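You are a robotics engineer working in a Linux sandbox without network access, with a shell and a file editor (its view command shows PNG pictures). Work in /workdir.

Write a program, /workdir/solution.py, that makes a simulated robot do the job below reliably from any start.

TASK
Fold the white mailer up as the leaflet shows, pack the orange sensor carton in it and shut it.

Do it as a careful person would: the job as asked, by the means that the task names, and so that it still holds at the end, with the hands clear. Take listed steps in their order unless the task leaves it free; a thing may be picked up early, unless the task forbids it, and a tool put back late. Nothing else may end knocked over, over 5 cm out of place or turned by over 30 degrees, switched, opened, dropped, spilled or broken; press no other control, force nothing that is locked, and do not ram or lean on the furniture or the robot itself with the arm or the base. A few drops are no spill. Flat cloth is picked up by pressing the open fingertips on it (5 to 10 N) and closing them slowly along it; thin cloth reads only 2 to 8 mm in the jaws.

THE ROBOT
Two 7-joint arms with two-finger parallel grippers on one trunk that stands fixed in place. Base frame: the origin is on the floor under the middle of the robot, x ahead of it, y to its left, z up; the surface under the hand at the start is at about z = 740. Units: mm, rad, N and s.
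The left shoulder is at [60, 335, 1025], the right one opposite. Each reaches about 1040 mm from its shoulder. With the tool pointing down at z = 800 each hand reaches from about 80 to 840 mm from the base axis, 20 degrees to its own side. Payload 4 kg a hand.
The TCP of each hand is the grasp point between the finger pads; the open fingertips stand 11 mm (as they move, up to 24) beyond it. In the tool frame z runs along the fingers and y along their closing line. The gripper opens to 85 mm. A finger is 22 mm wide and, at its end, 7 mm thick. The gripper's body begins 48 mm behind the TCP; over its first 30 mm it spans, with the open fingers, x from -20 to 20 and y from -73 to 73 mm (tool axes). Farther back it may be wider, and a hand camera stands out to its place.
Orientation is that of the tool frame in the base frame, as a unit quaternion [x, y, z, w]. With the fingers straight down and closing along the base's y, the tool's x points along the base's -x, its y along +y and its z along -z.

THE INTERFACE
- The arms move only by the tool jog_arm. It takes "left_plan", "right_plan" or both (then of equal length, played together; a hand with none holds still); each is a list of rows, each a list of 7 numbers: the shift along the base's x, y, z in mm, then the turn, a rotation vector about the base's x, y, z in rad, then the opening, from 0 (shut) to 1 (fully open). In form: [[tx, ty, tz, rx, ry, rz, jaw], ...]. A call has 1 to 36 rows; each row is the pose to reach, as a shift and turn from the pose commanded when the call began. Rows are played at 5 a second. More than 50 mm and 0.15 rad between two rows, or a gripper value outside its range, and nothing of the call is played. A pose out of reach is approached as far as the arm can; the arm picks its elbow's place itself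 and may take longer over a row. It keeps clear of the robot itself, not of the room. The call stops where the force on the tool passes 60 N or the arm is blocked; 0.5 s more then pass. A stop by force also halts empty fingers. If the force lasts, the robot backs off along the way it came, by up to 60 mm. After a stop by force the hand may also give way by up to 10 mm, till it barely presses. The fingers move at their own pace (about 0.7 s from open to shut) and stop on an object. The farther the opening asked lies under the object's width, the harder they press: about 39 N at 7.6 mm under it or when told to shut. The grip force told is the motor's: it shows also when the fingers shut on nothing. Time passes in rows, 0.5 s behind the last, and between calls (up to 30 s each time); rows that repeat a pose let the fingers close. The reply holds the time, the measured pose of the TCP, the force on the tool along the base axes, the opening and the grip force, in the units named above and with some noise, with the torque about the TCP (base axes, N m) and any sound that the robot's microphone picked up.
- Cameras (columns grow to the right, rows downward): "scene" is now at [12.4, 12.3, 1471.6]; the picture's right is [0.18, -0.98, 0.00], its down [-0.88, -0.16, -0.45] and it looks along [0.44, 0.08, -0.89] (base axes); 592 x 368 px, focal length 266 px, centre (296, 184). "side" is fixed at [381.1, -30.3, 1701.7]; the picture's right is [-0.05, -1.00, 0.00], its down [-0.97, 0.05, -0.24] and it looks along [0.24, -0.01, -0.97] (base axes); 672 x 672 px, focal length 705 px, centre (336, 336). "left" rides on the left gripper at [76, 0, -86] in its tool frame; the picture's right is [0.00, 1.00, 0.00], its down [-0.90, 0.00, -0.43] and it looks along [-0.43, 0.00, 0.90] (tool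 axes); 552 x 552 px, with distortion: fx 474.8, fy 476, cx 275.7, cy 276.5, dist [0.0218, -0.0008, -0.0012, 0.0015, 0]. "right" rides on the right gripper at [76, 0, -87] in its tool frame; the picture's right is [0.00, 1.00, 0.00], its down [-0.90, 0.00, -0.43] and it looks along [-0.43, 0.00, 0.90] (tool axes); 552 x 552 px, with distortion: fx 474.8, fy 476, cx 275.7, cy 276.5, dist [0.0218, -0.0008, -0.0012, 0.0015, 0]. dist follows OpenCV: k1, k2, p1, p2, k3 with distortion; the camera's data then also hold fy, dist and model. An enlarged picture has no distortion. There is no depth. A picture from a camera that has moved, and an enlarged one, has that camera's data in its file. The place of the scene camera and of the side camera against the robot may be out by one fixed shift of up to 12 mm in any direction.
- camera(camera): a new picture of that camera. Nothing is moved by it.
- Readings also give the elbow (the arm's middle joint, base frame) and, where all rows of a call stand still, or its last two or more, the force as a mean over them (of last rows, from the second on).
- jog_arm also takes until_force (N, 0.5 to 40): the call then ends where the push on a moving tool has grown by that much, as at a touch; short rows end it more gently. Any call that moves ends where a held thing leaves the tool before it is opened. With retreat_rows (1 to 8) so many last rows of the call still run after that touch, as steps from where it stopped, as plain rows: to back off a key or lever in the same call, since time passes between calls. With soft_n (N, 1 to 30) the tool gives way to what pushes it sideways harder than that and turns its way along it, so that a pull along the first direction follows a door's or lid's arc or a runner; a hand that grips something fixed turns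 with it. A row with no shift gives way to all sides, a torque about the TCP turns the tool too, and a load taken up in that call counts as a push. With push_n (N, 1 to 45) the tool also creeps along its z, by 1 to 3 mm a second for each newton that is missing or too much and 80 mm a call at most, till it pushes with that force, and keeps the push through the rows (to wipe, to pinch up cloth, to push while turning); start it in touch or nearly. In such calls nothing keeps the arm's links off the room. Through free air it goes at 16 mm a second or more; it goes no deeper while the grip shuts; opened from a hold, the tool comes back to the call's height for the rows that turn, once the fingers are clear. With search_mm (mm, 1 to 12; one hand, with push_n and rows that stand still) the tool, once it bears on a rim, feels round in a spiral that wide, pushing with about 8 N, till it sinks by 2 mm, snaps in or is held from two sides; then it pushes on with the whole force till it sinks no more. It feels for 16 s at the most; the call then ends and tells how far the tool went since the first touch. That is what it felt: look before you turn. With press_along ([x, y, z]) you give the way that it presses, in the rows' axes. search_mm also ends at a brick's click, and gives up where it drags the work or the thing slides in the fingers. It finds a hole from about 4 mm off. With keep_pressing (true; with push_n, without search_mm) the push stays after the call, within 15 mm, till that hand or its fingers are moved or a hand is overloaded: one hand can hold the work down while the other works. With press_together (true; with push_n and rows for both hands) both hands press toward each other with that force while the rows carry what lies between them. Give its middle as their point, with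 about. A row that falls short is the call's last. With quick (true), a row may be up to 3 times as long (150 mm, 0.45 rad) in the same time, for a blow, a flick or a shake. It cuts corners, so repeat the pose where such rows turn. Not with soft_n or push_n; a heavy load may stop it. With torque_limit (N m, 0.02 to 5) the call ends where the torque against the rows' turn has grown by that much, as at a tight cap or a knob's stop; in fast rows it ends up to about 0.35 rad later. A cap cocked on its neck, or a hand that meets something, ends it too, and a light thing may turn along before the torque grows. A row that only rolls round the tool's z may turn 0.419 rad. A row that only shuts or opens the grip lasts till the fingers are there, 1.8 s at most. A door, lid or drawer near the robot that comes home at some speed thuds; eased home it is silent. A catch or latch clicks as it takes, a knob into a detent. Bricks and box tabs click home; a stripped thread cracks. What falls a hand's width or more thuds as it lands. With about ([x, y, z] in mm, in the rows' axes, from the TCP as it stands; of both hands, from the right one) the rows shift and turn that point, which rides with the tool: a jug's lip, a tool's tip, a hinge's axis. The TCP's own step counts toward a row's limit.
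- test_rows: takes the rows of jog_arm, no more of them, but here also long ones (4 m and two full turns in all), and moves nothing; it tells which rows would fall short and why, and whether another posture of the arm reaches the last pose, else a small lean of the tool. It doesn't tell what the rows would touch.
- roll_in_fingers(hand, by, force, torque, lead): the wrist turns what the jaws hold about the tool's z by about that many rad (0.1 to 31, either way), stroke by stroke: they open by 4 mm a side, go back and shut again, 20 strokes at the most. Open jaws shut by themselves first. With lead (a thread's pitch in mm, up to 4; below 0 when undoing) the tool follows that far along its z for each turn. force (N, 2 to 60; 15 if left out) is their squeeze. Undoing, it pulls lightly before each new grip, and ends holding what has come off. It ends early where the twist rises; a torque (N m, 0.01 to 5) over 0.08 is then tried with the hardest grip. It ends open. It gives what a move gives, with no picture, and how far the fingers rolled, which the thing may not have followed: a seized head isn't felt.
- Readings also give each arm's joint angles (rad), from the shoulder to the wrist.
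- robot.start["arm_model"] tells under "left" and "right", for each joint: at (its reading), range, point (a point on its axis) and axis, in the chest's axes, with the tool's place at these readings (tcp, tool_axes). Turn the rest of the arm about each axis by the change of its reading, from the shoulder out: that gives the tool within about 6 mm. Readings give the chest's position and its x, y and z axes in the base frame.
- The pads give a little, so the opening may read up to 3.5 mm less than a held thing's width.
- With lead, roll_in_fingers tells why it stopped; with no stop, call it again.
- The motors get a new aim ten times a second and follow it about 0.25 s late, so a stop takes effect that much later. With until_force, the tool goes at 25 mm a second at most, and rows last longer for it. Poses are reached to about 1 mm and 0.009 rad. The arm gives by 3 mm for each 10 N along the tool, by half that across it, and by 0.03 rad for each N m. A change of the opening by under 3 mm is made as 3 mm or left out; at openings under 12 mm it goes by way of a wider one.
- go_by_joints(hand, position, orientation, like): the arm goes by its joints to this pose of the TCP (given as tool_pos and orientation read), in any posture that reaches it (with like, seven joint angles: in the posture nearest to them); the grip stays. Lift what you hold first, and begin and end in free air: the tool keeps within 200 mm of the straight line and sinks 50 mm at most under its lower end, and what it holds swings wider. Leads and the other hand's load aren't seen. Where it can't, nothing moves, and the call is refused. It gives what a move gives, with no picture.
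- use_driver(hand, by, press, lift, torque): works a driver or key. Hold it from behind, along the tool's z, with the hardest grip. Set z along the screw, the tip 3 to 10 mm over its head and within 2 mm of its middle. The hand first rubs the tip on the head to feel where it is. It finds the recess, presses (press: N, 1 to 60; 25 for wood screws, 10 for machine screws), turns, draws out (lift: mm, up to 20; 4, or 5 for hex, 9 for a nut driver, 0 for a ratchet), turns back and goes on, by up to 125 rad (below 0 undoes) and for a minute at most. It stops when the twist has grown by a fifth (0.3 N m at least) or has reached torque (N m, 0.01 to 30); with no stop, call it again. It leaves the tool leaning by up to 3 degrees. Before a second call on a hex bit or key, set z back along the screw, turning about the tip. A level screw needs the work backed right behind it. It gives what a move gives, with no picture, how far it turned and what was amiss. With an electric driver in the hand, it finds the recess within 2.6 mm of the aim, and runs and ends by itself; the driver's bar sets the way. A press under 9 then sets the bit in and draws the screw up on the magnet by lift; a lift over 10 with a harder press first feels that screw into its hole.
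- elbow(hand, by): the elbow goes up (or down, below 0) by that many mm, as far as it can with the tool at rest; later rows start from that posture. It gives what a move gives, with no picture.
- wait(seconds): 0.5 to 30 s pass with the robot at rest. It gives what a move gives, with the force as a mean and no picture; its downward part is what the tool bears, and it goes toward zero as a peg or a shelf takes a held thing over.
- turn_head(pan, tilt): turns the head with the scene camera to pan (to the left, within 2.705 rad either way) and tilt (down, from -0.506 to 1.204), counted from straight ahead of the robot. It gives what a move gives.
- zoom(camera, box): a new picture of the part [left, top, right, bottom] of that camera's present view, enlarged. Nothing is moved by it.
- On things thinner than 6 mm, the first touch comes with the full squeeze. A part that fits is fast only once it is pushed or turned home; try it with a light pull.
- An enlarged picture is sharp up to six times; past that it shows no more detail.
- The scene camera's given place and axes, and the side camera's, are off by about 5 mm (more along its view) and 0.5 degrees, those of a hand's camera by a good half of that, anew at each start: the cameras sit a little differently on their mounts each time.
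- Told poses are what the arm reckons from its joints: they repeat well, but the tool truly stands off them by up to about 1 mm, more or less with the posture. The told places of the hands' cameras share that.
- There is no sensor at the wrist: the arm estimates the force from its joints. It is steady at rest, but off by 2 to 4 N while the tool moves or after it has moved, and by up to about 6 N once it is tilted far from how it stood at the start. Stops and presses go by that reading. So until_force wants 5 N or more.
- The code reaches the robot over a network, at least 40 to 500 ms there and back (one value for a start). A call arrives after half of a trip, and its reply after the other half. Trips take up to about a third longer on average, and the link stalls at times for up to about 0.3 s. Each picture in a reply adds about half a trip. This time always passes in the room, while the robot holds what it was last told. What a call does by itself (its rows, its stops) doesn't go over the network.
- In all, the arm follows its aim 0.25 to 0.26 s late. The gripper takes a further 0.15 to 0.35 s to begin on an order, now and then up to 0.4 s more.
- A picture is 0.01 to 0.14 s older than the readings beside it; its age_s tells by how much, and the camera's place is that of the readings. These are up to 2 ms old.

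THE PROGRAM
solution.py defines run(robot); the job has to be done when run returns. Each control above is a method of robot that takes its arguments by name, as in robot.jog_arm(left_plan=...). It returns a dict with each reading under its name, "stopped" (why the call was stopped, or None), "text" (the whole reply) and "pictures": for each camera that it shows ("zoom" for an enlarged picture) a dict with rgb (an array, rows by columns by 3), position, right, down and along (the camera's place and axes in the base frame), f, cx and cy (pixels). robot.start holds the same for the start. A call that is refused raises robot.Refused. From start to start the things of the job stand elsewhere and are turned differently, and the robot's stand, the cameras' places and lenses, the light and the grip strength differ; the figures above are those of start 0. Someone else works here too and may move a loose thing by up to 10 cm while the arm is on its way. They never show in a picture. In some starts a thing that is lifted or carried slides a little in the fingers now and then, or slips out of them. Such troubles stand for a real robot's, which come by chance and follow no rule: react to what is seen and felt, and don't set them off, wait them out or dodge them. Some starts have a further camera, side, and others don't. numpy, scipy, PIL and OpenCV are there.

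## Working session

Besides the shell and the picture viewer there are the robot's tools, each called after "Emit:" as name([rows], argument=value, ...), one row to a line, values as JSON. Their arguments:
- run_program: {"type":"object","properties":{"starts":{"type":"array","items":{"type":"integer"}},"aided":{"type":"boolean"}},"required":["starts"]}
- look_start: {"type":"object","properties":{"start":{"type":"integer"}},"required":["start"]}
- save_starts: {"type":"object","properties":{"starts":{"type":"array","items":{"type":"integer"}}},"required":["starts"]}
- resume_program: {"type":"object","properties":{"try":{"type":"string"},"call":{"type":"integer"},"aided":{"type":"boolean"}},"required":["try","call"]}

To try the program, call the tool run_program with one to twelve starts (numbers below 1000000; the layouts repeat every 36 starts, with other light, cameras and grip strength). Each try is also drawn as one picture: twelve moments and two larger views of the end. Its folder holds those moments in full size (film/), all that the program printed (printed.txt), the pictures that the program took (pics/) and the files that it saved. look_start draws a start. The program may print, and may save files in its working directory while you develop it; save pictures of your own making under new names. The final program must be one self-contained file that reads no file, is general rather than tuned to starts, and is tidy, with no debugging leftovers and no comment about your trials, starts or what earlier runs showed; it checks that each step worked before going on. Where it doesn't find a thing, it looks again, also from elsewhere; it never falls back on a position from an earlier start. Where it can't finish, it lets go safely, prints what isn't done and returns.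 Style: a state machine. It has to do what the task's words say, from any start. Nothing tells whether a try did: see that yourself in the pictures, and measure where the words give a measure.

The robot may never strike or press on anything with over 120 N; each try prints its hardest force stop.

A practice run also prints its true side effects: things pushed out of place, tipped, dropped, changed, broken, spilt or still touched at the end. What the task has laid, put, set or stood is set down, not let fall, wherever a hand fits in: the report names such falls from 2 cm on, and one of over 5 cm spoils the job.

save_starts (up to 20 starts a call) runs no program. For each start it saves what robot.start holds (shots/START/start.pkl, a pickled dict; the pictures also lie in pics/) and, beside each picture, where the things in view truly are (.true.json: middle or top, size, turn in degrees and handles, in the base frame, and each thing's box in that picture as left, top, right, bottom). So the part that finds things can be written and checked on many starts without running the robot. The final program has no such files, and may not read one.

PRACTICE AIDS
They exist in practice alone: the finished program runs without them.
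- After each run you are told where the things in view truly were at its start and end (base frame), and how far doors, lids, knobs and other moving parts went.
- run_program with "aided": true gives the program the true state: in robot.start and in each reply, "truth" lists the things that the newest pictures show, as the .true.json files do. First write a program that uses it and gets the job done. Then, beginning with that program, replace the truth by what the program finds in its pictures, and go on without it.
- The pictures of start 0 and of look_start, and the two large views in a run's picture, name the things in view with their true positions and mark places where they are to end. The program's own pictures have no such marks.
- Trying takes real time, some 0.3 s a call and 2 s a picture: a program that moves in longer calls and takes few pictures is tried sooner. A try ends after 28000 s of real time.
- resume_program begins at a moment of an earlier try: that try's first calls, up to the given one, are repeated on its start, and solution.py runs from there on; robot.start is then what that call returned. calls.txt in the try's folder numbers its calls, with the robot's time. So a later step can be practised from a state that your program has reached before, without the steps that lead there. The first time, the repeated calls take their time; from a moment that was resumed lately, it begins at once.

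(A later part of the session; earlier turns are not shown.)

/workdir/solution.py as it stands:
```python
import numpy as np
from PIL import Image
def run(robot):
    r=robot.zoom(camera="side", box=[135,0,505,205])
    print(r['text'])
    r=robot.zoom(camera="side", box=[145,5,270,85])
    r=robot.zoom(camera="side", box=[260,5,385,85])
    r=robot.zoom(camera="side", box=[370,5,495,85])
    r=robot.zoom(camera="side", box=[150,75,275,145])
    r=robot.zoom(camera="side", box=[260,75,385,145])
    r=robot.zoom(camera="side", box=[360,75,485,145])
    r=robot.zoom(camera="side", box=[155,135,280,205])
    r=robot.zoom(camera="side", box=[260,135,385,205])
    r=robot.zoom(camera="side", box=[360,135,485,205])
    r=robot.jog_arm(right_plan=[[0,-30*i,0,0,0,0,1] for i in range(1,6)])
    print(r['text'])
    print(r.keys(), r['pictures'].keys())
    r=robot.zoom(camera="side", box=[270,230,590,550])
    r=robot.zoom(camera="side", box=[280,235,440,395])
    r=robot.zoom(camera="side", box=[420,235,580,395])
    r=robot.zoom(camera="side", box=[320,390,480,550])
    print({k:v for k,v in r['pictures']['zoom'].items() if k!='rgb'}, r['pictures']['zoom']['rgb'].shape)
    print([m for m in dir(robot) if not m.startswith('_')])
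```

View /workdir/pics/leaf.png

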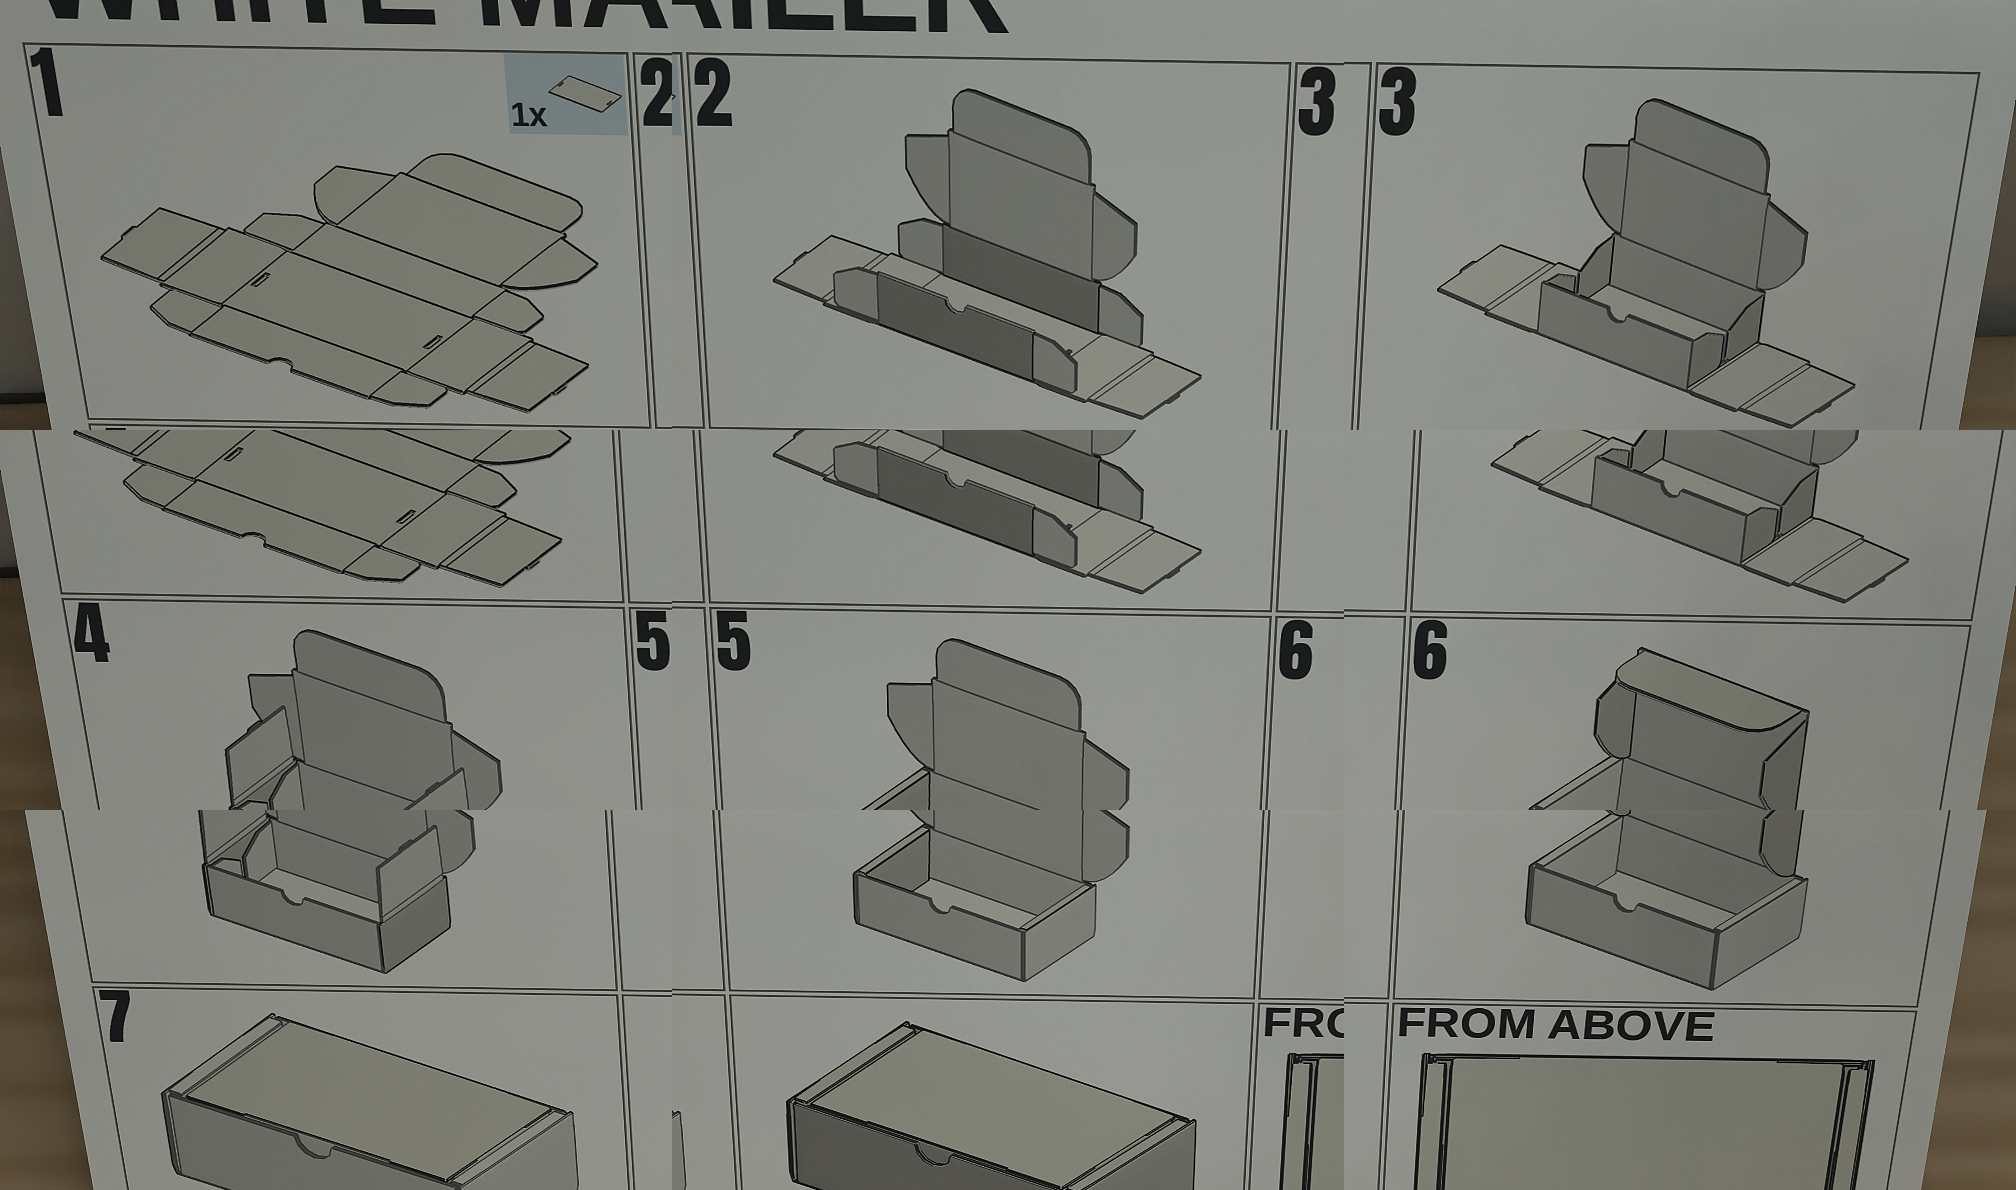

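View /workdir/runs/003_start0/pics/012_zoom.png

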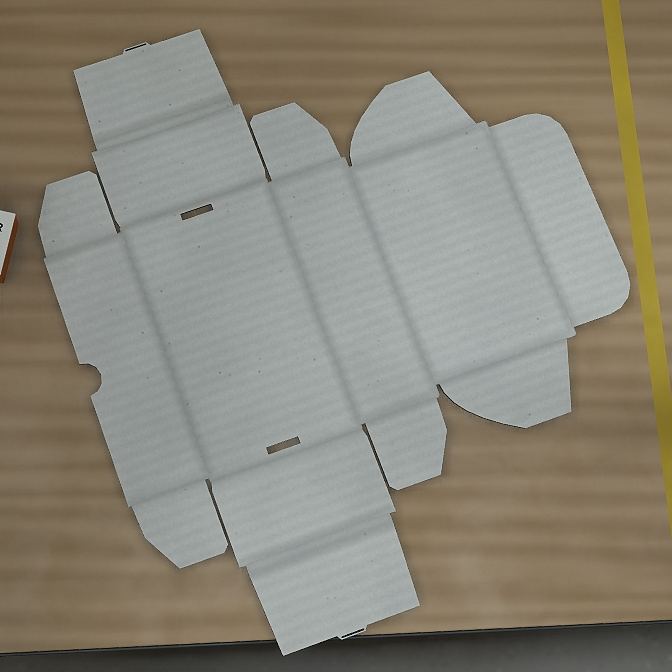

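View /workdir/runs/003_start0/film.png

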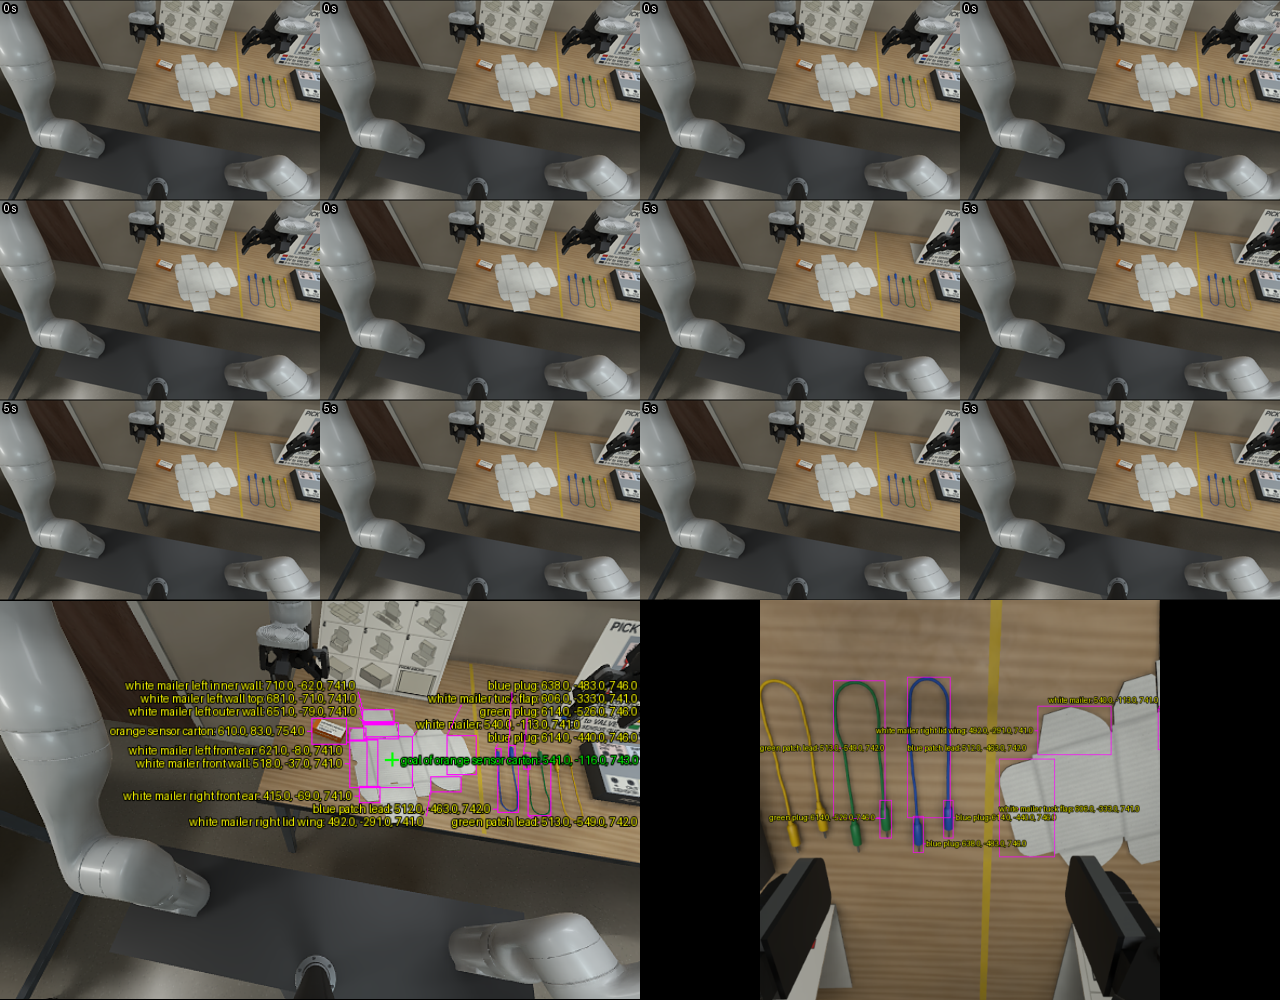

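```bash
cd /workdir; python3 -c "
from PIL import Image
im=Image.open('runs/003_start0/film/11_5s.png'); print(im.size)
"; cat > geo.py <<'EOF'
import json,pickle,numpy as np,glob,collections
A=collections.defaultdict(list)
for s in range(36):
    T={}
    for f in glob.glob(f'shots/{s}/pics/*.true.json'):
        for t in json.load(open(f))['things']: T[t['name']]=t
    m=T['white mailer']; c=np.array(m['centre'])
    # refine yaw
    a=np.radians(m['yaw'])
    R=np.array([[np.cos(a),-np.sin(a),0],[np.sin(a),np.cos(a),0],[0,0,1]])
    for n,t in T.items():
        if 'mailer' not in n: continue
        for k in ['centre','pivot','top']:
            if k in t: A[n,k].append(R.T@(np.array(t[k])-c))
        if 'handles' in t: A[n,'h'].append(R.T@(np.array(t['handles'][0])-c))
        if 'axis' in t: A[n,'ax'].append(R.T@np.array(t['axis']))
        if 'shut_open' in t: A[n,'so'].append(t['shut_open'])
for k in sorted(A): print(k,np.round(np.mean(A[k],0),2),len(A[k]))
EOF
python3 geo.py
```

```text
(640, 400)
('mailer leaflet', 'centre') [-141.49  161.18  131.9 ] 10
('white mailer', 'centre') [0. 0. 0.] 36
('white mailer back wall', 'ax') [1. 0. 0.] 33
('white mailer back wall', 'centre') [-4.000e-02  7.925e+01  0.000e+00] 33
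('white mailer back wall', 'pivot') [-3.000e-02  5.154e+01  0.000e+00] 33
('white mailer back wall', 'so') [90.  0.] 33
('white mailer front wall', 'ax') [-1.  0.  0.] 31
('white mailer front wall', 'centre') [-6.000e-02 -7.864e+01  0.000e+00] 31
('white mailer front wall', 'pivot') [ 4.000e-02 -5.146e+01  0.000e+00] 31
('white mailer front wall', 'so') [90.  0.] 31
('white mailer inside', 'top') [-0.01  4.09  1.97] 36
('white mailer left back ear', 'ax') [-0.  1.  0.] 28
('white mailer left back ear', 'centre') [-107.45   77.6     0.  ] 28
('white mailer left back ear', 'h') [-124.43   73.65    0.  ] 28
('white mailer left back ear', 'pivot') [-84.9   79.68   0.  ] 28
('white mailer left back ear', 'so') [90.  0.] 28
('white mailer left front ear', 'ax') [0. 1. 0.] 26
('white mailer left front ear', 'centre') [-107.29  -77.46    0.  ] 26
('white mailer left front ear', 'h') [-124.33  -73.72    0.  ] 26
('white mailer left front ear', 'pivot') [-85.03 -79.6    0.  ] 26
('white mailer left front ear', 'so') [90.  0.] 26
('white mailer left inner wall', 'ax') [0. 1. 0.] 27
('white mailer left inner wall', 'centre') [-1.7691e+02  1.0000e-02  0.0000e+00] 27
('white mailer left inner wall', 'h') [-1.9614e+02  9.0000e-02  0.0000e+00] 27
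('white mailer left inner wall', 'pivot') [-1.5019e+02  4.0000e-02  0.0000e+00] 27
('white mailer left inner wall', 'so') [90.  0.] 27
('white mailer left lid wing', 'ax') [-0.  1.  0.] 23
('white mailer left lid wing', 'centre') [-97.07 156.97   0.  ] 23
('white mailer left lid wing', 'h') [-115.21  167.4     0.  ] 23
('white mailer left lid wing', 'pivot') [-77.26 154.68   0.  ] 23
('white mailer left lid wing', 'so') [90.  0.] 23
('white mailer left outer wall', 'ax') [-0.  1.  0.] 27
('white mailer left outer wall', 'centre') [-1.1599e+02 -1.0000e-01  0.0000e+00] 27
('white mailer left outer wall', 'pivot') [-88.3   0.1   0. ] 27
('white mailer left outer wall', 'so') [90.  0.] 27
('white mailer left wall top', 'ax') [0. 1. 0.] 26
('white mailer left wall top', 'centre') [-1.4686e+02  1.0000e-01  0.0000e+00] 26
('white mailer left wall top', 'pivot') [-143.21    0.16    0.  ] 26
('white mailer left wall top', 'so') [90.  0.] 26
('white mailer lid', 'ax') [1. 0. 0.] 23
('white mailer lid', 'centre') [-2.0000e-02  1.5662e+02  0.0000e+00] 23
('white mailer lid', 'pivot') [-1.0000e-01  1.0646e+02  0.0000e+00] 23
('white mailer lid', 'so') [90.  0.] 23
('white mailer right back ear', 'ax') [ 0. -1.  0.] 28
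('white mailer right back ear', 'centre') [107.21  77.8    0.  ] 28
('white mailer right back ear', 'h') [124.38  73.98   0.  ] 28
('white mailer right back ear', 'pivot') [84.8  79.95  0.  ] 28
('white mailer right back ear', 'so') [90.  0.] 28
('white mailer right front ear', 'ax') [-0. -1.  0.] 28
('white mailer right front ear', 'centre') [107.29 -77.59   0.  ] 28
('white mailer right front ear', 'h') [124.39 -73.77   0.  ] 28
('white mailer right front ear', 'pivot') [ 84.93 -79.66   0.  ] 28
('white mailer right front ear', 'so') [90.  0.] 28
('white mailer right inner wall', 'ax') [-0. -1.  0.] 28
('white mailer right inner wall', 'centre') [176.93   0.18   0.  ] 28
('white mailer right inner wall', 'h') [1.9622e+02 8.0000e-02 0.0000e+00] 28
('white mailer right inner wall', 'pivot') [1.5004e+02 6.0000e-02 0.0000e+00] 28
('white mailer right inner wall', 'so') [90.  0.] 28
('white mailer right lid wing', 'ax') [ 0. -1.  0.] 25
('white mailer right lid wing', 'centre') [ 96.69 157.24   0.  ] 25
('white mailer right lid wing', 'h') [114.68 167.75   0.  ] 25
('white mailer right lid wing', 'pivot') [ 76.79 155.03   0.  ] 25
('white mailer right lid wing', 'so') [90.  0.] 25
('white mailer right outer wall', 'ax') [ 0. -1.  0.] 31
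('white mailer right outer wall', 'centre') [116.05   0.17   0.  ] 31
('white mailer right outer wall', 'pivot') [88.36  0.12  0.  ] 31
('white mailer right outer wall', 'so') [90.  0.] 31
('white mailer right wall top', 'ax') [-0. -1.  0.] 31
('white mailer right wall top', 'centre') [1.4686e+02 2.0000e-02 0.0000e+00] 31
('white mailer right wall top', 'pivot') [143.27   0.17   0.  ] 31
('white mailer right wall top', 'so') [90.  0.] 31
('white mailer tuck flap', 'ax') [1. 0. 0.] 19
('white mailer tuck flap', 'centre') [-1.0000e-01  2.3013e+02  0.0000e+00] 19
('white mailer tuck flap', 'h') [-1.7000e-01  2.4629e+02  0.0000e+00] 19
('white mailer tuck flap', 'pivot') [-7.000e-02  2.061e+02  0.000e+00] 19
('white mailer tuck flap', 'so') [90.  0.] 19
```

```bash
cd /workdir; cat > rect.py <<'EOF'
import json,numpy as np,cv2
from PIL import Image
def load(p):
    c=json.load(open(p+'.json')); c['rgb']=np.array(Image.open(p+'.png').convert('RGB')); return c
def proj(c,P):
    d=P-np.array(c['position']); z=d@np.array(c['along'])
    x=d@np.array(c['right'])/z; y=d@np.array(c['down'])/z
    if 'dist' in c:
        k1,k2,p1,p2,k3=c['dist']; r2=x*x+y*y; f=1+k1*r2+k2*r2*r2+k3*r2**3
        x,y=x*f+2*p1*x*y+p2*(r2+2*x*x), y*f+p1*(r2+2*y*y)+2*p2*x*y
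    return x*c['f']+c['cx'], y*c.get('fy',c['f'])+c['cy']
if __name__=='__main__':
    c=load('runs/003_start0/pics/012_zoom')
    a=np.radians(-163.3); R=np.array([[np.cos(a),-np.sin(a),0],[np.sin(a),np.cos(a),0],[0,0,1]])
    k=3
    xs=np.arange(-230,230,1/k); ys=np.arange(280,-130,-1/k)
    X,Y=np.meshgrid(xs,ys)
    P=np.stack([X,Y,0*X+2],-1)@R.T+np.array([540,-113,741])
    u,v=proj(c,P)
    im=cv2.remap(c['rgb'],u.astype('f4'),v.astype('f4'),cv2.INTER_CUBIC)
    Image.fromarray(im).save('pics/rect.png')
EOF
python3 rect.py
```

```text
(no output)
```

View /workdir/pics/rect.png

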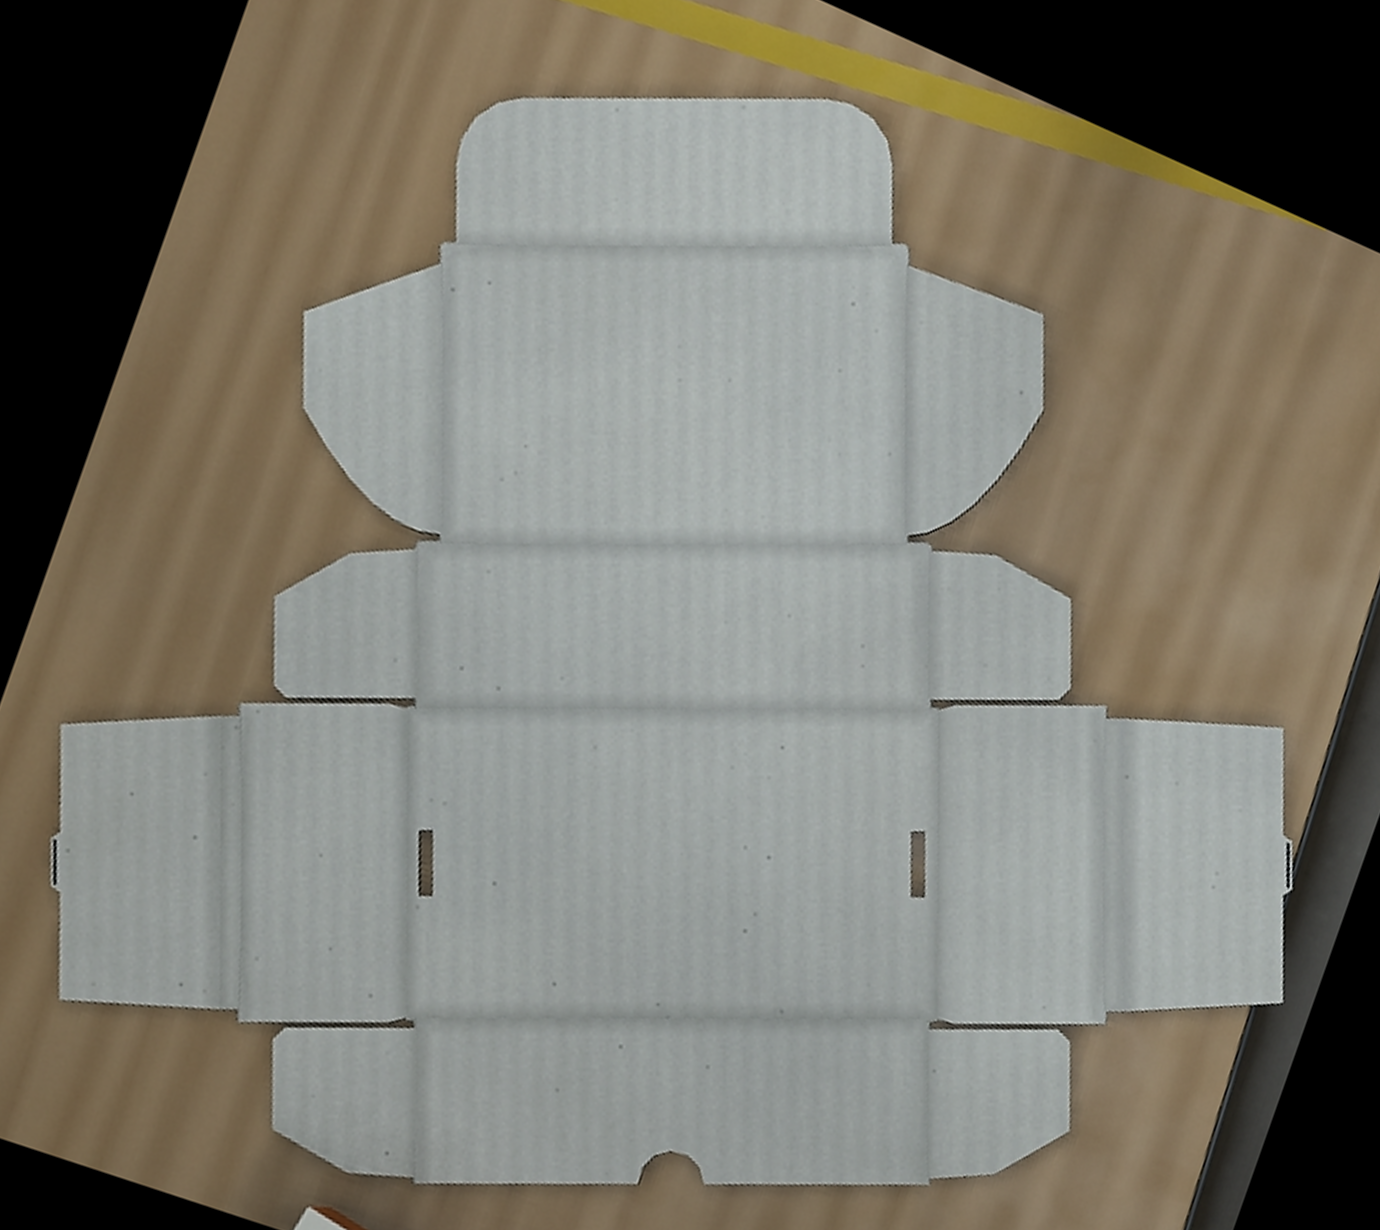

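```bash
mkdir -p /workdir/dev; cd /workdir
cat > dev/lib.py <<'EOF'
import numpy as np, cv2
from scipy.spatial.transform import Rotation as Rot
from numpy import radians as rad, degrees as deg
A=lambda *a: np.array(a,float)
def unit(v): v=np.asarray(v,float); return v/np.linalg.norm(v)
def rv(v): return Rot.from_rotvec(v).as_matrix()
def Rz(a): return rv([0,0,a])
def logR(R): return Rot.from_matrix(R).as_rotvec()
def tip_len(w): return 11+np.sqrt(57.5**2-(37-(85.3-w)/2)**2)-44
def frame(z,x):
    z=unit(z); x=np.asarray(x,float); x=unit(x-z*(x@z)); return np.stack([x,np.cross(z,x),z],1)
class Bot:
    def __init__(s,robot):
        s.r=robot; s.last=robot.start; s.cmd={}; s.jaw={}; s.T={}
        for h in('left','right'):
            s.cmd[h]=s.meas(h); s.jaw[h]=min(1,s.last[h+'_gripper_width']/85.3)
        s.take(robot.start)
    def take(s,r):
        if 'left_tool_pos' in r: s.last=r
        t=r.get('truth')
        if t:
            if isinstance(t,dict): t=t.get('things',[])
            s.fresh=[x['name'].replace('white mailer ','') for x in t]
            for x in t: s.T[x['name'].replace('white mailer ','')]=x
        return r
    def meas(s,h): return np.array(s.last[h+'_tool_pos'],float),Rot.from_quat(s.last[h+'_orientation']).as_matrix()
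    def force(s,h): return np.array(s.last[h+'_ft_force'])
    def path(s,h,way,step,turn):
        p,R=s.cmd[h]; j=s.jaw[h]; segs=[]
        for w in way:
            if w is None: w=(p,R,j)
            q,Q,k=w; k=j if k is None else k
            n=max(1,int(np.ceil(max(np.linalg.norm(q-p)/step,np.linalg.norm(logR(Q@R.T))/turn)-1e-6)))
            segs.append((p,R,j,q,Q,k,n)); p,R,j=q,Q,k
        return segs
    def go(s,left=None,right=None,step=30,turn=0.12,**kw):
        W={h:w for h,w in(('left',left),('right',right)) if w}
        m=max(len(w) for w in W.values())
        S={h:s.path(h,list(w)+[None]*(m-len(w)),step,turn) for h,w in W.items()}
        rows={h:[] for h in W}
        for i in range(m):
            n=max(S[h][i][6] for h in W)
            for h in W:
                p,R,j,q,Q,k,_=S[h][i]; d=logR(Q@R.T)
                for t in np.arange(1,n+1)/n: rows[h].append((p+(q-p)*t,rv(d*t)@R,k))
        N=len(next(iter(rows.values()))); i=0
        while i<N:
            e=min(N,i+36)
            for h in W:
                for k in range(i,e):
                    if np.linalg.norm(logR(rows[h][k][1]@s.cmd[h][1].T))>2.9: e=k; break
            plan={h+'_plan':[[*map(float,p-s.cmd[h][0]),*map(float,logR(R@s.cmd[h][1].T)),float(k)] for p,R,k in rows[h][i:e]] for h in W}
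            r=s.take(s.r.jog_arm(**plan,**kw))
            for h in W: s.cmd[h]=rows[h][e-1][:2]; s.jaw[h]=rows[h][e-1][2]
            if r['stopped'] or 'push_n' in kw or 'soft_n' in kw:
                for h in W: s.cmd[h]=s.meas(h)
            if r['stopped']:
                print('  STOP',r['stopped']); return r
            extra=[l for l in r['text'].split('\n') if not l.startswith(('clock','left_','right_','chest','head','left joints','right joints'))]
            if extra: print('  NOTE',extra)
            i=e
        return r
    def err(s,h):
        p,R=s.meas(h); return np.round(p-s.cmd[h][0],1),np.round(deg(logR(R@s.cmd[h][1].T)),1)
    def pic(s,c): return s.take(s.r.camera(camera=c))['pictures'][c]
    def look(s,c,P,half):
        """zoom on the point P"""
        k=s.r.start['pictures'][c]; u,v=proj(k,np.asarray(P,float)); d=(P-k['position'])@k['along']; r=half*k['f']/d
        H,W=k['rgb'].shape[:2]; ry=r*H/W
        return s.take(s.r.zoom(camera=c,box=[int(max(0,u-r)),int(max(0,v-ry)),int(min(W,u+r)),int(min(H,v+ry))]))['pictures']['zoom']
    def angles(s):
        sh=lambda n:''.join(w[0] for w in n.split()) if n!='lid' else 'lid'
        return ' '.join(f"{sh(n)}={s.T[n]['now']:.0f}" for n in sorted(s.fresh) if 'now' in s.T[n] and abs(s.T[n]['now'])>0.5)+f" @{s.T['white mailer']['centre']} {s.T['white mailer']['yaw']} t{s.T['white mailer']['tilt']}"
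def proj(c,P):
    d=P-np.array(c['position']); z=d@np.array(c['along'])
    x=d@np.array(c['right'])/z; y=d@np.array(c['down'])/z
    if 'dist' in c:
        k1,k2,p1,p2,k3=c['dist']; r2=x*x+y*y; f=1+k1*r2+k2*r2*r2+k3*r2**3
        x,y=x*f+2*p1*x*y+p2*(r2+2*x*x), y*f+p1*(r2+2*y*y)+2*p2*x*y
    return x*c['f']+c['cx'], y*c.get('fy',c['f'])+c['cy']
class Frame:
    def __init__(s,x,y,yaw,z=740.): s.o=A(x,y,z); s.yaw=yaw; s.R=Rz(yaw)
    def p(s,*a): return s.o+s.R@np.array(a if len(a)>1 else a[0],float)
    def inv(s,P): return s.R.T@(np.asarray(P)-s.o)
    def tool(s,tip,z,x,w=0,off=(0,0)):
        """pose with the finger-end point (off: tool x,y) at tip"""
        R=s.R@frame(z,x); return s.p(tip)-R@A(off[0],off[1],tip_len(w)),R,w/85.3
EOF
cat > dev/mk.sh <<'EOF'
#!/bin/bash
cd /workdir/dev; cat lib.py "$@" > ../solution.py; python3 -m py_compile ../solution.py
EOF
chmod +x dev/mk.sh
cat > dev/e1.py <<'EOF'
def run(robot):
    b=Bot(robot); M=Frame(540,-113,rad(-163.3))
    print(type(robot.start['truth']), len(robot.start['truth']))
    zr=A(0,-np.sin(rad(25)),-np.cos(rad(25)))
    # right holds the base from the lid side, left lifts front wall
    R0=lambda z:M.tool((0,35,z),zr,(1,0,0))
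    zl=A(0,0,-1)
    L=lambda y,z:M.tool((30,y,z),zl,(0,-1,0),0,(-11,0))
    b.go(left=[L(-115,150),L(-115,20)],right=[R0(150),R0(20)])
    print(b.err('left'),b.err('right'),b.force('left'),b.force('right'))
    r=b.go(right=[R0(-5)],until_force=8,step=2); print(r['text'])
    p,R=b.meas('right'); print('right tip',M.inv(p+R[:,2]*tip_len(0)))
    r=b.go(left=[L(-115,-5)],until_force=6,step=2)
    p,R=b.meas('left'); t=M.inv(p+R[:,2]*tip_len(0)); print('left tip',t,b.force('left'),b.force('right'))
    b.go(left=[L(-115,t[2]+2.5)],step=2)
    p,R=b.meas('left'); t2=M.inv(p+R[:,2]*tip_len(0)); print('left tip',t2,b.force('left'),b.err('left'))
    z0=t[2]+2.5
    b.look('scene',M.p(0,-50,30),170)
    for y in(-109,-108,-107,-106,-105):
        b.go(left=[L(y,z0)],step=2); print(y,b.err('left'),M.R.T@b.force('left'),M.R.T@b.force('right'))
    for a in(5,10,15,20,30,40):
        b.go(left=[L(-51.5-53.5*np.cos(rad(a)),z0+53.5*np.sin(rad(a)))],step=2); print(a,b.err('left'),M.R.T@b.force('left'),b.angles())
        if a in(10,40): b.look('scene',M.p(0,-50,30),170); print(b.angles())
    b.go(left=[L(-125,z0+35)],step=5)
    b.look('scene',M.p(0,-50,30),170); print(b.angles())
    b.pic('left')
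EOF
dev/mk.sh e1.py
```

```text
(no output)
```

Emit:
run_program(starts=[0], aided=true)

```text
start 0: the program ran to its end; ended at 28 s after 21 calls; force stops 0; side effects: mailer is still touched; picture: runs/004_start0/film.png
truly, at the start (base frame, mm): white mailer middle [540.0, -113.0, 741.0], turned -163.0 degrees; orange sensor carton middle [610.0, 83.0, 754.0], turned -105.0 degrees; white mailer inside top [541.0, -116.0, 743.0], turned -163.0 degrees; white mailer left front ear middle [621.0, -8.0, 741.0], turned to -0.0 degrees (shut 90.0, open 0.0); white mailer front wall middle [518.0, -37.0, 741.0], turned to 0.0 degrees (shut 90.0, open 0.0); white mailer right lid wing middle [492.0, -291.0, 741.0], turned to 0.0 degrees (shut 90.0, open 0.0); white mailer right back ear middle [460.0, -218.0, 741.0], turned to 0.0 degrees (shut 90.0, open 0.0); white mailer lid middle [585.0, -263.0, 741.0], turned to -0.0 degrees (shut 90.0, open 0.0); white mailer back wall middle [563.0, -188.0, 741.0], turned to -0.0 degrees (shut 90.0, open 0.0); white mailer right outer wall middle [429.0, -146.0, 741.0], turned to -0.0 degrees (shut 90.0, open 0.0); white mailer right front ear middle [415.0, -69.0, 741.0], turned to -0.0 degrees (shut 90.0, open 0.0); white mailer right wall top middle [399.0, -155.0, 741.0], turned to -0.0 degrees (shut 90.0, open 0.0); white mailer tuck flap middle [606.0, -333.0, 741.0], turned to -0.0 degrees (shut 90.0, open 0.0); white mailer right inner wall middle [371.0, -163.0, 741.0], turned to -0.0 degrees (shut 90.0, open 0.0); white mailer left outer wall middle [651.0, -79.0, 741.0], turned to -0.0 degrees (shut 90.0, open 0.0); white mailer left wall top middle [681.0, -71.0, 741.0], turned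 to -0.0 degrees (shut 90.0, open 0.0)
truly, at the end (base frame, mm): white mailer middle [541.0, -114.0, 741.0], turned -163.0 degrees; orange sensor carton middle [610.0, 83.0, 754.0], turned -105.0 degrees; white mailer inside top [542.0, -118.0, 743.0], turned -163.0 degrees; white mailer back wall middle [564.0, -190.0, 742.0], turned to 0.0 degrees (shut 90.0, open 0.0); white mailer front wall middle [519.0, -39.0, 741.0], turned to -0.0 degrees (shut 90.0, open 0.0); white mailer right front ear middle [416.0, -71.0, 742.0], turned to 0.0 degrees (shut 90.0, open 0.0); white mailer right back ear middle [461.0, -219.0, 742.0], turned to 0.0 degrees (shut 90.0, open 0.0); white mailer lid middle [586.0, -264.0, 742.0], turned to -0.0 degrees (shut 90.0, open 0.0); white mailer left back ear middle [666.0, -158.0, 742.0], turned to 0.0 degrees (shut 90.0, open 0.0); white mailer right outer wall middle [430.0, -148.0, 742.0], turned to 0.0 degrees (shut 90.0, open 0.0); white mailer left outer wall middle [652.0, -81.0, 742.0], turned to 0.0 degrees (shut 90.0, open 0.0); white mailer right lid wing middle [493.0, -293.0, 742.0], turned to 0.0 degrees (shut 90.0, open 0.0); white mailer left lid wing middle [679.0, -237.0, 742.0], turned to -0.0 degrees (shut 90.0, open 0.0); white mailer right wall top middle [400.0, -156.0, 742.0], turned to -0.0 degrees (shut 90.0, open 0.0); white mailer left wall top middle [682.0, -72.0, 742.0], turned to -0.0 degrees (shut 90.0, open 0.0); white mailer left front ear middle [622.0, -9.0, 741.0], turned to -0.0 degrees (shut 90.0, open 0.0)
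truly, parts that move: white mailer left front ear turns from 90 (shut) to 0 (open) degrees: -0 at the start, -0 to -0 on the way, -0 at the end; white mailer front wall turns from 90 (shut) to 0 (open) degrees: 0 at the start, 0 to 0 on the way, -0 at the end; white mailer right lid wing turns from 90 (shut) to 0 (open) degrees: 0 at the start, 0 to 0 on the way, 0 at the end; white mailer right back ear turns from 90 (shut) to 0 (open) degrees: 0 at the start, 0 to 0 on the way, 0 at the end; white mailer lid turns from 90 (shut) to 0 (open) degrees: -0 at the start, -0 to -0 on the way, -0 at the end; white mailer back wall turns from 90 (shut) to 0 (open) degrees: -0 at the start, -0 to -0 on the way, 0 at the end; white mailer right outer wall turns from 90 (shut) to 0 (open) degrees: -0 at the start, -0 to -0 on the way, 0 at the end; white mailer right front ear turns from 90 (shut) to 0 (open) degrees: -0 at the start, -0 to -0 on the way, 0 at the end
01, -0.17]
right_gripper_width: 0.0
right_grip_force: 31.5
right_joint angles: [-0.468, 1.276, -1.168, 1.51, 0.799, 0.984, 2.717]
right_elbow: [413.8, -518.9, 1153.0]
right joints allow a turn about the tool's z of: [6.283, -0.524]
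chest position: [0.0, 0.0, 1024.9]
chest axes: [[1.0, 0.0, 0.0], [0.0, 1.0, 0.0], [0.0, 0.0, 1.0]]
head pan, tilt: [0.178, 1.107]
stopped in row 12 (right hand): the force on the tool changed by as much as was asked; the commanded pose now lies on the row's line, as far along as the tool got
right tip [ 0.28535985 35.64218944  4.39319892]
  STOP stopped in row 13 (left hand): the force on the tool changed by as much as was asked; the commanded pose now lies on the row's line, as far along as the tool got
left tip [  29.53782946 -126.13714848   -0.42169127] [0.5 2.3 0.9] [-0.1 -0.2  2.6]
left tip [  29.83536886 -126.29027396    1.87835721] [ 0.3  1.7 -0.7] (array([ 0.1,  0.3, -0.2]), array([-0. ,  0.2, -0.2]))
-109 (array([-0.2, -0. , -0.1]), array([ 0.1,  0.1, -0.2])) [ 0.5459299  -2.35625986 -0.6       ] [0.4406011  0.07662029 2.3       ]
-108 (array([-0.5,  0. ,  0.1]), array([ 0.1,  0.1, -0.2])) [ 0.20111105 -2.46161621 -0.2       ] [0.3735549  0.20113859 2.3       ]
-107 (array([-0.7, -0.2, -0. ]), array([ 0.1,  0.1, -0.2])) [-0.0862357  -2.37540805 -0.2       ] [0.3735549  0.20113859 2.3       ]
-106 (array([-0.7,  0.1, -0.2]), array([ 0.1,  0.1, -0.2])) [-0.05749965 -2.2796258   0.6       ] [0.1245183 0.0670462 2.1      ]
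-105 (array([-0.,  0., -0.]), array([ 0.1,  0.1, -0.2])) [-0.61303119 -1.69534444  0.7       ] [0.27777265 0.22987464 2.3       ]
5 (array([-0.5,  0.2, -0.7]), array([-0. ,  0.2, -0.2])) [-0.37358245 -2.28919989 -0.4       ]  @[541.0, -114.0, 742.0] -163.0 t0
10 (array([-0.3, -0. ,  0.1]), array([ 0.1,  0.1, -0.2])) [-1.44633538 -1.34093772 -0.9       ]  @[541.0, -114.0, 742.0] -163.0 t0
 @[541.0, -114.0, 742.0] -163.0 t0
15 (array([-0.1, -0. , -0. ]), array([ 0. ,  0. , -0.2])) [-1.06320638 -1.45588193  0.9       ]  @[541.0, -114.0, 742.0] -163.0 t0
20 (array([-0.2,  0.2, -0.1]), array([ 0. ,  0. , -0.2])) [-1.33140494 -2.00183937  0.5       ]  @[541.0, -114.0, 742.0] -163.0 t0
30 (array([-0.6, -0.2,  0. ]), array([-0. ,  0.2, -0.2])) [-1.90609844 -1.82942306 -0.3       ]  @[541.0, -114.0, 741.0] -163.0 t0
40 (array([-0. , -0.2,  0.1]), array([ 0. ,  0. , -0.2])) [-1.2260486  -2.34665823 -0.4       ]  @[541.0, -114.0, 741.0] -163.0 t0
 @[541.0, -114.0, 741.0] -163.0 t0
 @[541.0, -114.0, 741.0] -163.0 t0
```

```bash
cd /workdir; cat > mont.py <<'EOF'
import sys,glob
from PIL import Image,ImageDraw
run=sys.argv[1]; 
d=sorted(glob.glob(f'runs/{run}*'))[-1] if not run.startswith('runs') else run
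fs=[f for f in sorted(glob.glob(d+'/pics/*.png')) if '/000_' not in f]
sel=sys.argv[2] if len(sys.argv)>2 else ':'
fs=eval(f'fs[{sel}]') if ':' in sel else [fs[int(i)] for i in sel.split(',')]
w=int(sys.argv[3]) if len(sys.argv)>3 else 592
cols=int(sys.argv[4]) if len(sys.argv)>4 else min(len(fs),max(1,1800//w))
ims=[Image.open(f).convert('RGB') for f in fs]; ims=[i.resize((w,int(i.size[1]*w/i.size[0])),Image.LANCZOS) for i in ims]
rows=[ims[i:i+cols] for i in range(0,len(ims),cols)]
H=[max(i.size[1] for i in r) for r in rows]
W=Image.new('RGB',(w*cols,sum(H))); k=0
for j,r in enumerate(rows):
    for i,im in enumerate(r):
        ImageDraw.Draw(im).text((3,3),fs[k].split('/')[-1][:-4],fill=(255,255,0)); k+=1
        W.paste(im,(w*i,sum(H[:j])))
W.save('pics/m.png'); print(d,len(fs),W.size)
EOF
python3 mont.py 004 : 592 2; head -30 runs/004_start0/printed.txt; cat runs/004_start0/calls.txt | tr '\n' ';'
```

```text
runs/004_start0 5 (1184, 1328)
<class 'list'> 16
(array([-0.2, -0.1, -0.3]), array([ 0.1,  0.1, -0.2])) (array([-0.5,  0.2, -0.5]), array([0.2, 0.3, 0.1])) [1.8 2.5 1.2] [-0.2 -0.6  0.2]
  STOP stopped in row 12 (right hand): the force on the tool changed by as much as was asked; the commanded pose now lies on the row's line, as far along as the tool got
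clock: 7.0
left_tool_pos: [475.2, -0.9, 784.2]
left_orientation: [0.598, 0.801, 0.0, -0.001]
left_ft_force: [2.0, 2.5, 1.1]
left_ft_torque: [-0.41, 0.24, 0.13]
left_gripper_width: 0.0
left_grip_force: 31.0
left_joint angles: [0.112, 1.178, -1.178, 1.503, 1.126, 1.239, 2.965]
left_elbow: [445.0, 296.2, 1190.8]
right_tool_pos: [553.0, -157.1, 766.3]
right_orientation: [-0.142, 0.965, 0.216, -0.033]
right_ft_force: [-0.4, -0.5, 3.8]
right_ft_torque: [-0.17, 0.01, -0.17]
right_gripper_width: 0.0
right_grip_force: 31.5
right_joint angles: [-0.468, 1.276, -1.168, 1.51, 0.799, 0.984, 2.717]
right_elbow: [413.8, -518.9, 1153.0]
right joints allow a turn about the tool's z of: [6.283, -0.524]
chest position: [0.0, 0.0, 1024.9]
chest axes: [[1.0, 0.0, 0.0], [0.0, 1.0, 0.0], [0.0, 0.0, 1.0]]
head pan, tilt: [0.178, 1.107]
stopped in row 12 (right hand): the force on the tool changed by as much as was asked; the commanded pose now lies on the row's line, as far along as the tool got
right tip [ 0.28535985 35.64218944  4.39319892]
  STOP stopped in row 13 (left hand): the force on the tool changed by as much as was asked; the commanded pose now lies on the row's line, as far along as the tool got
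left tip [  29.53782946 -126.13714848   -0.42169127] [0.5 2.3 0.9] [-0.1 -0.2  2.6]
left tip [  29.83536886 -126.29027396    1.87835721] [ 0.3  1.7 -0.7] (array([ 0.1,  0.3, -0.2]), array([-0. ,  0.2, -0.2]))
-109 (array([-0.2, -0. , -0.1]), array([ 0.1,  0.1, -0.2])) [ 0.5459299  -2.35625986 -0.6       ] [0.4406011  0.07662029 2.3       ]
1 4.0 s jog_arm;2 7.0 s jog_arm;3 10.4 s jog_arm;4 11.4 s jog_arm;5 11.6 s zoom;6 12.9 s jog_arm;7 13.7 s jog_arm;8 14.6 s jog_arm;9 15.4 s jog_arm;10 16.3 s jog_arm;11 17.5 s jog_arm;12 18.8 s jog_arm;13 18.9 s zoom;14 20.3 s jog_arm;15 21.5 s jog_arm;16 23.2 s jog_arm;17 24.8 s jog_arm;18 25.0 s zoom;19 27.1 s jog_arm;20 27.3 s zoom;21 27.5 s camera;
```

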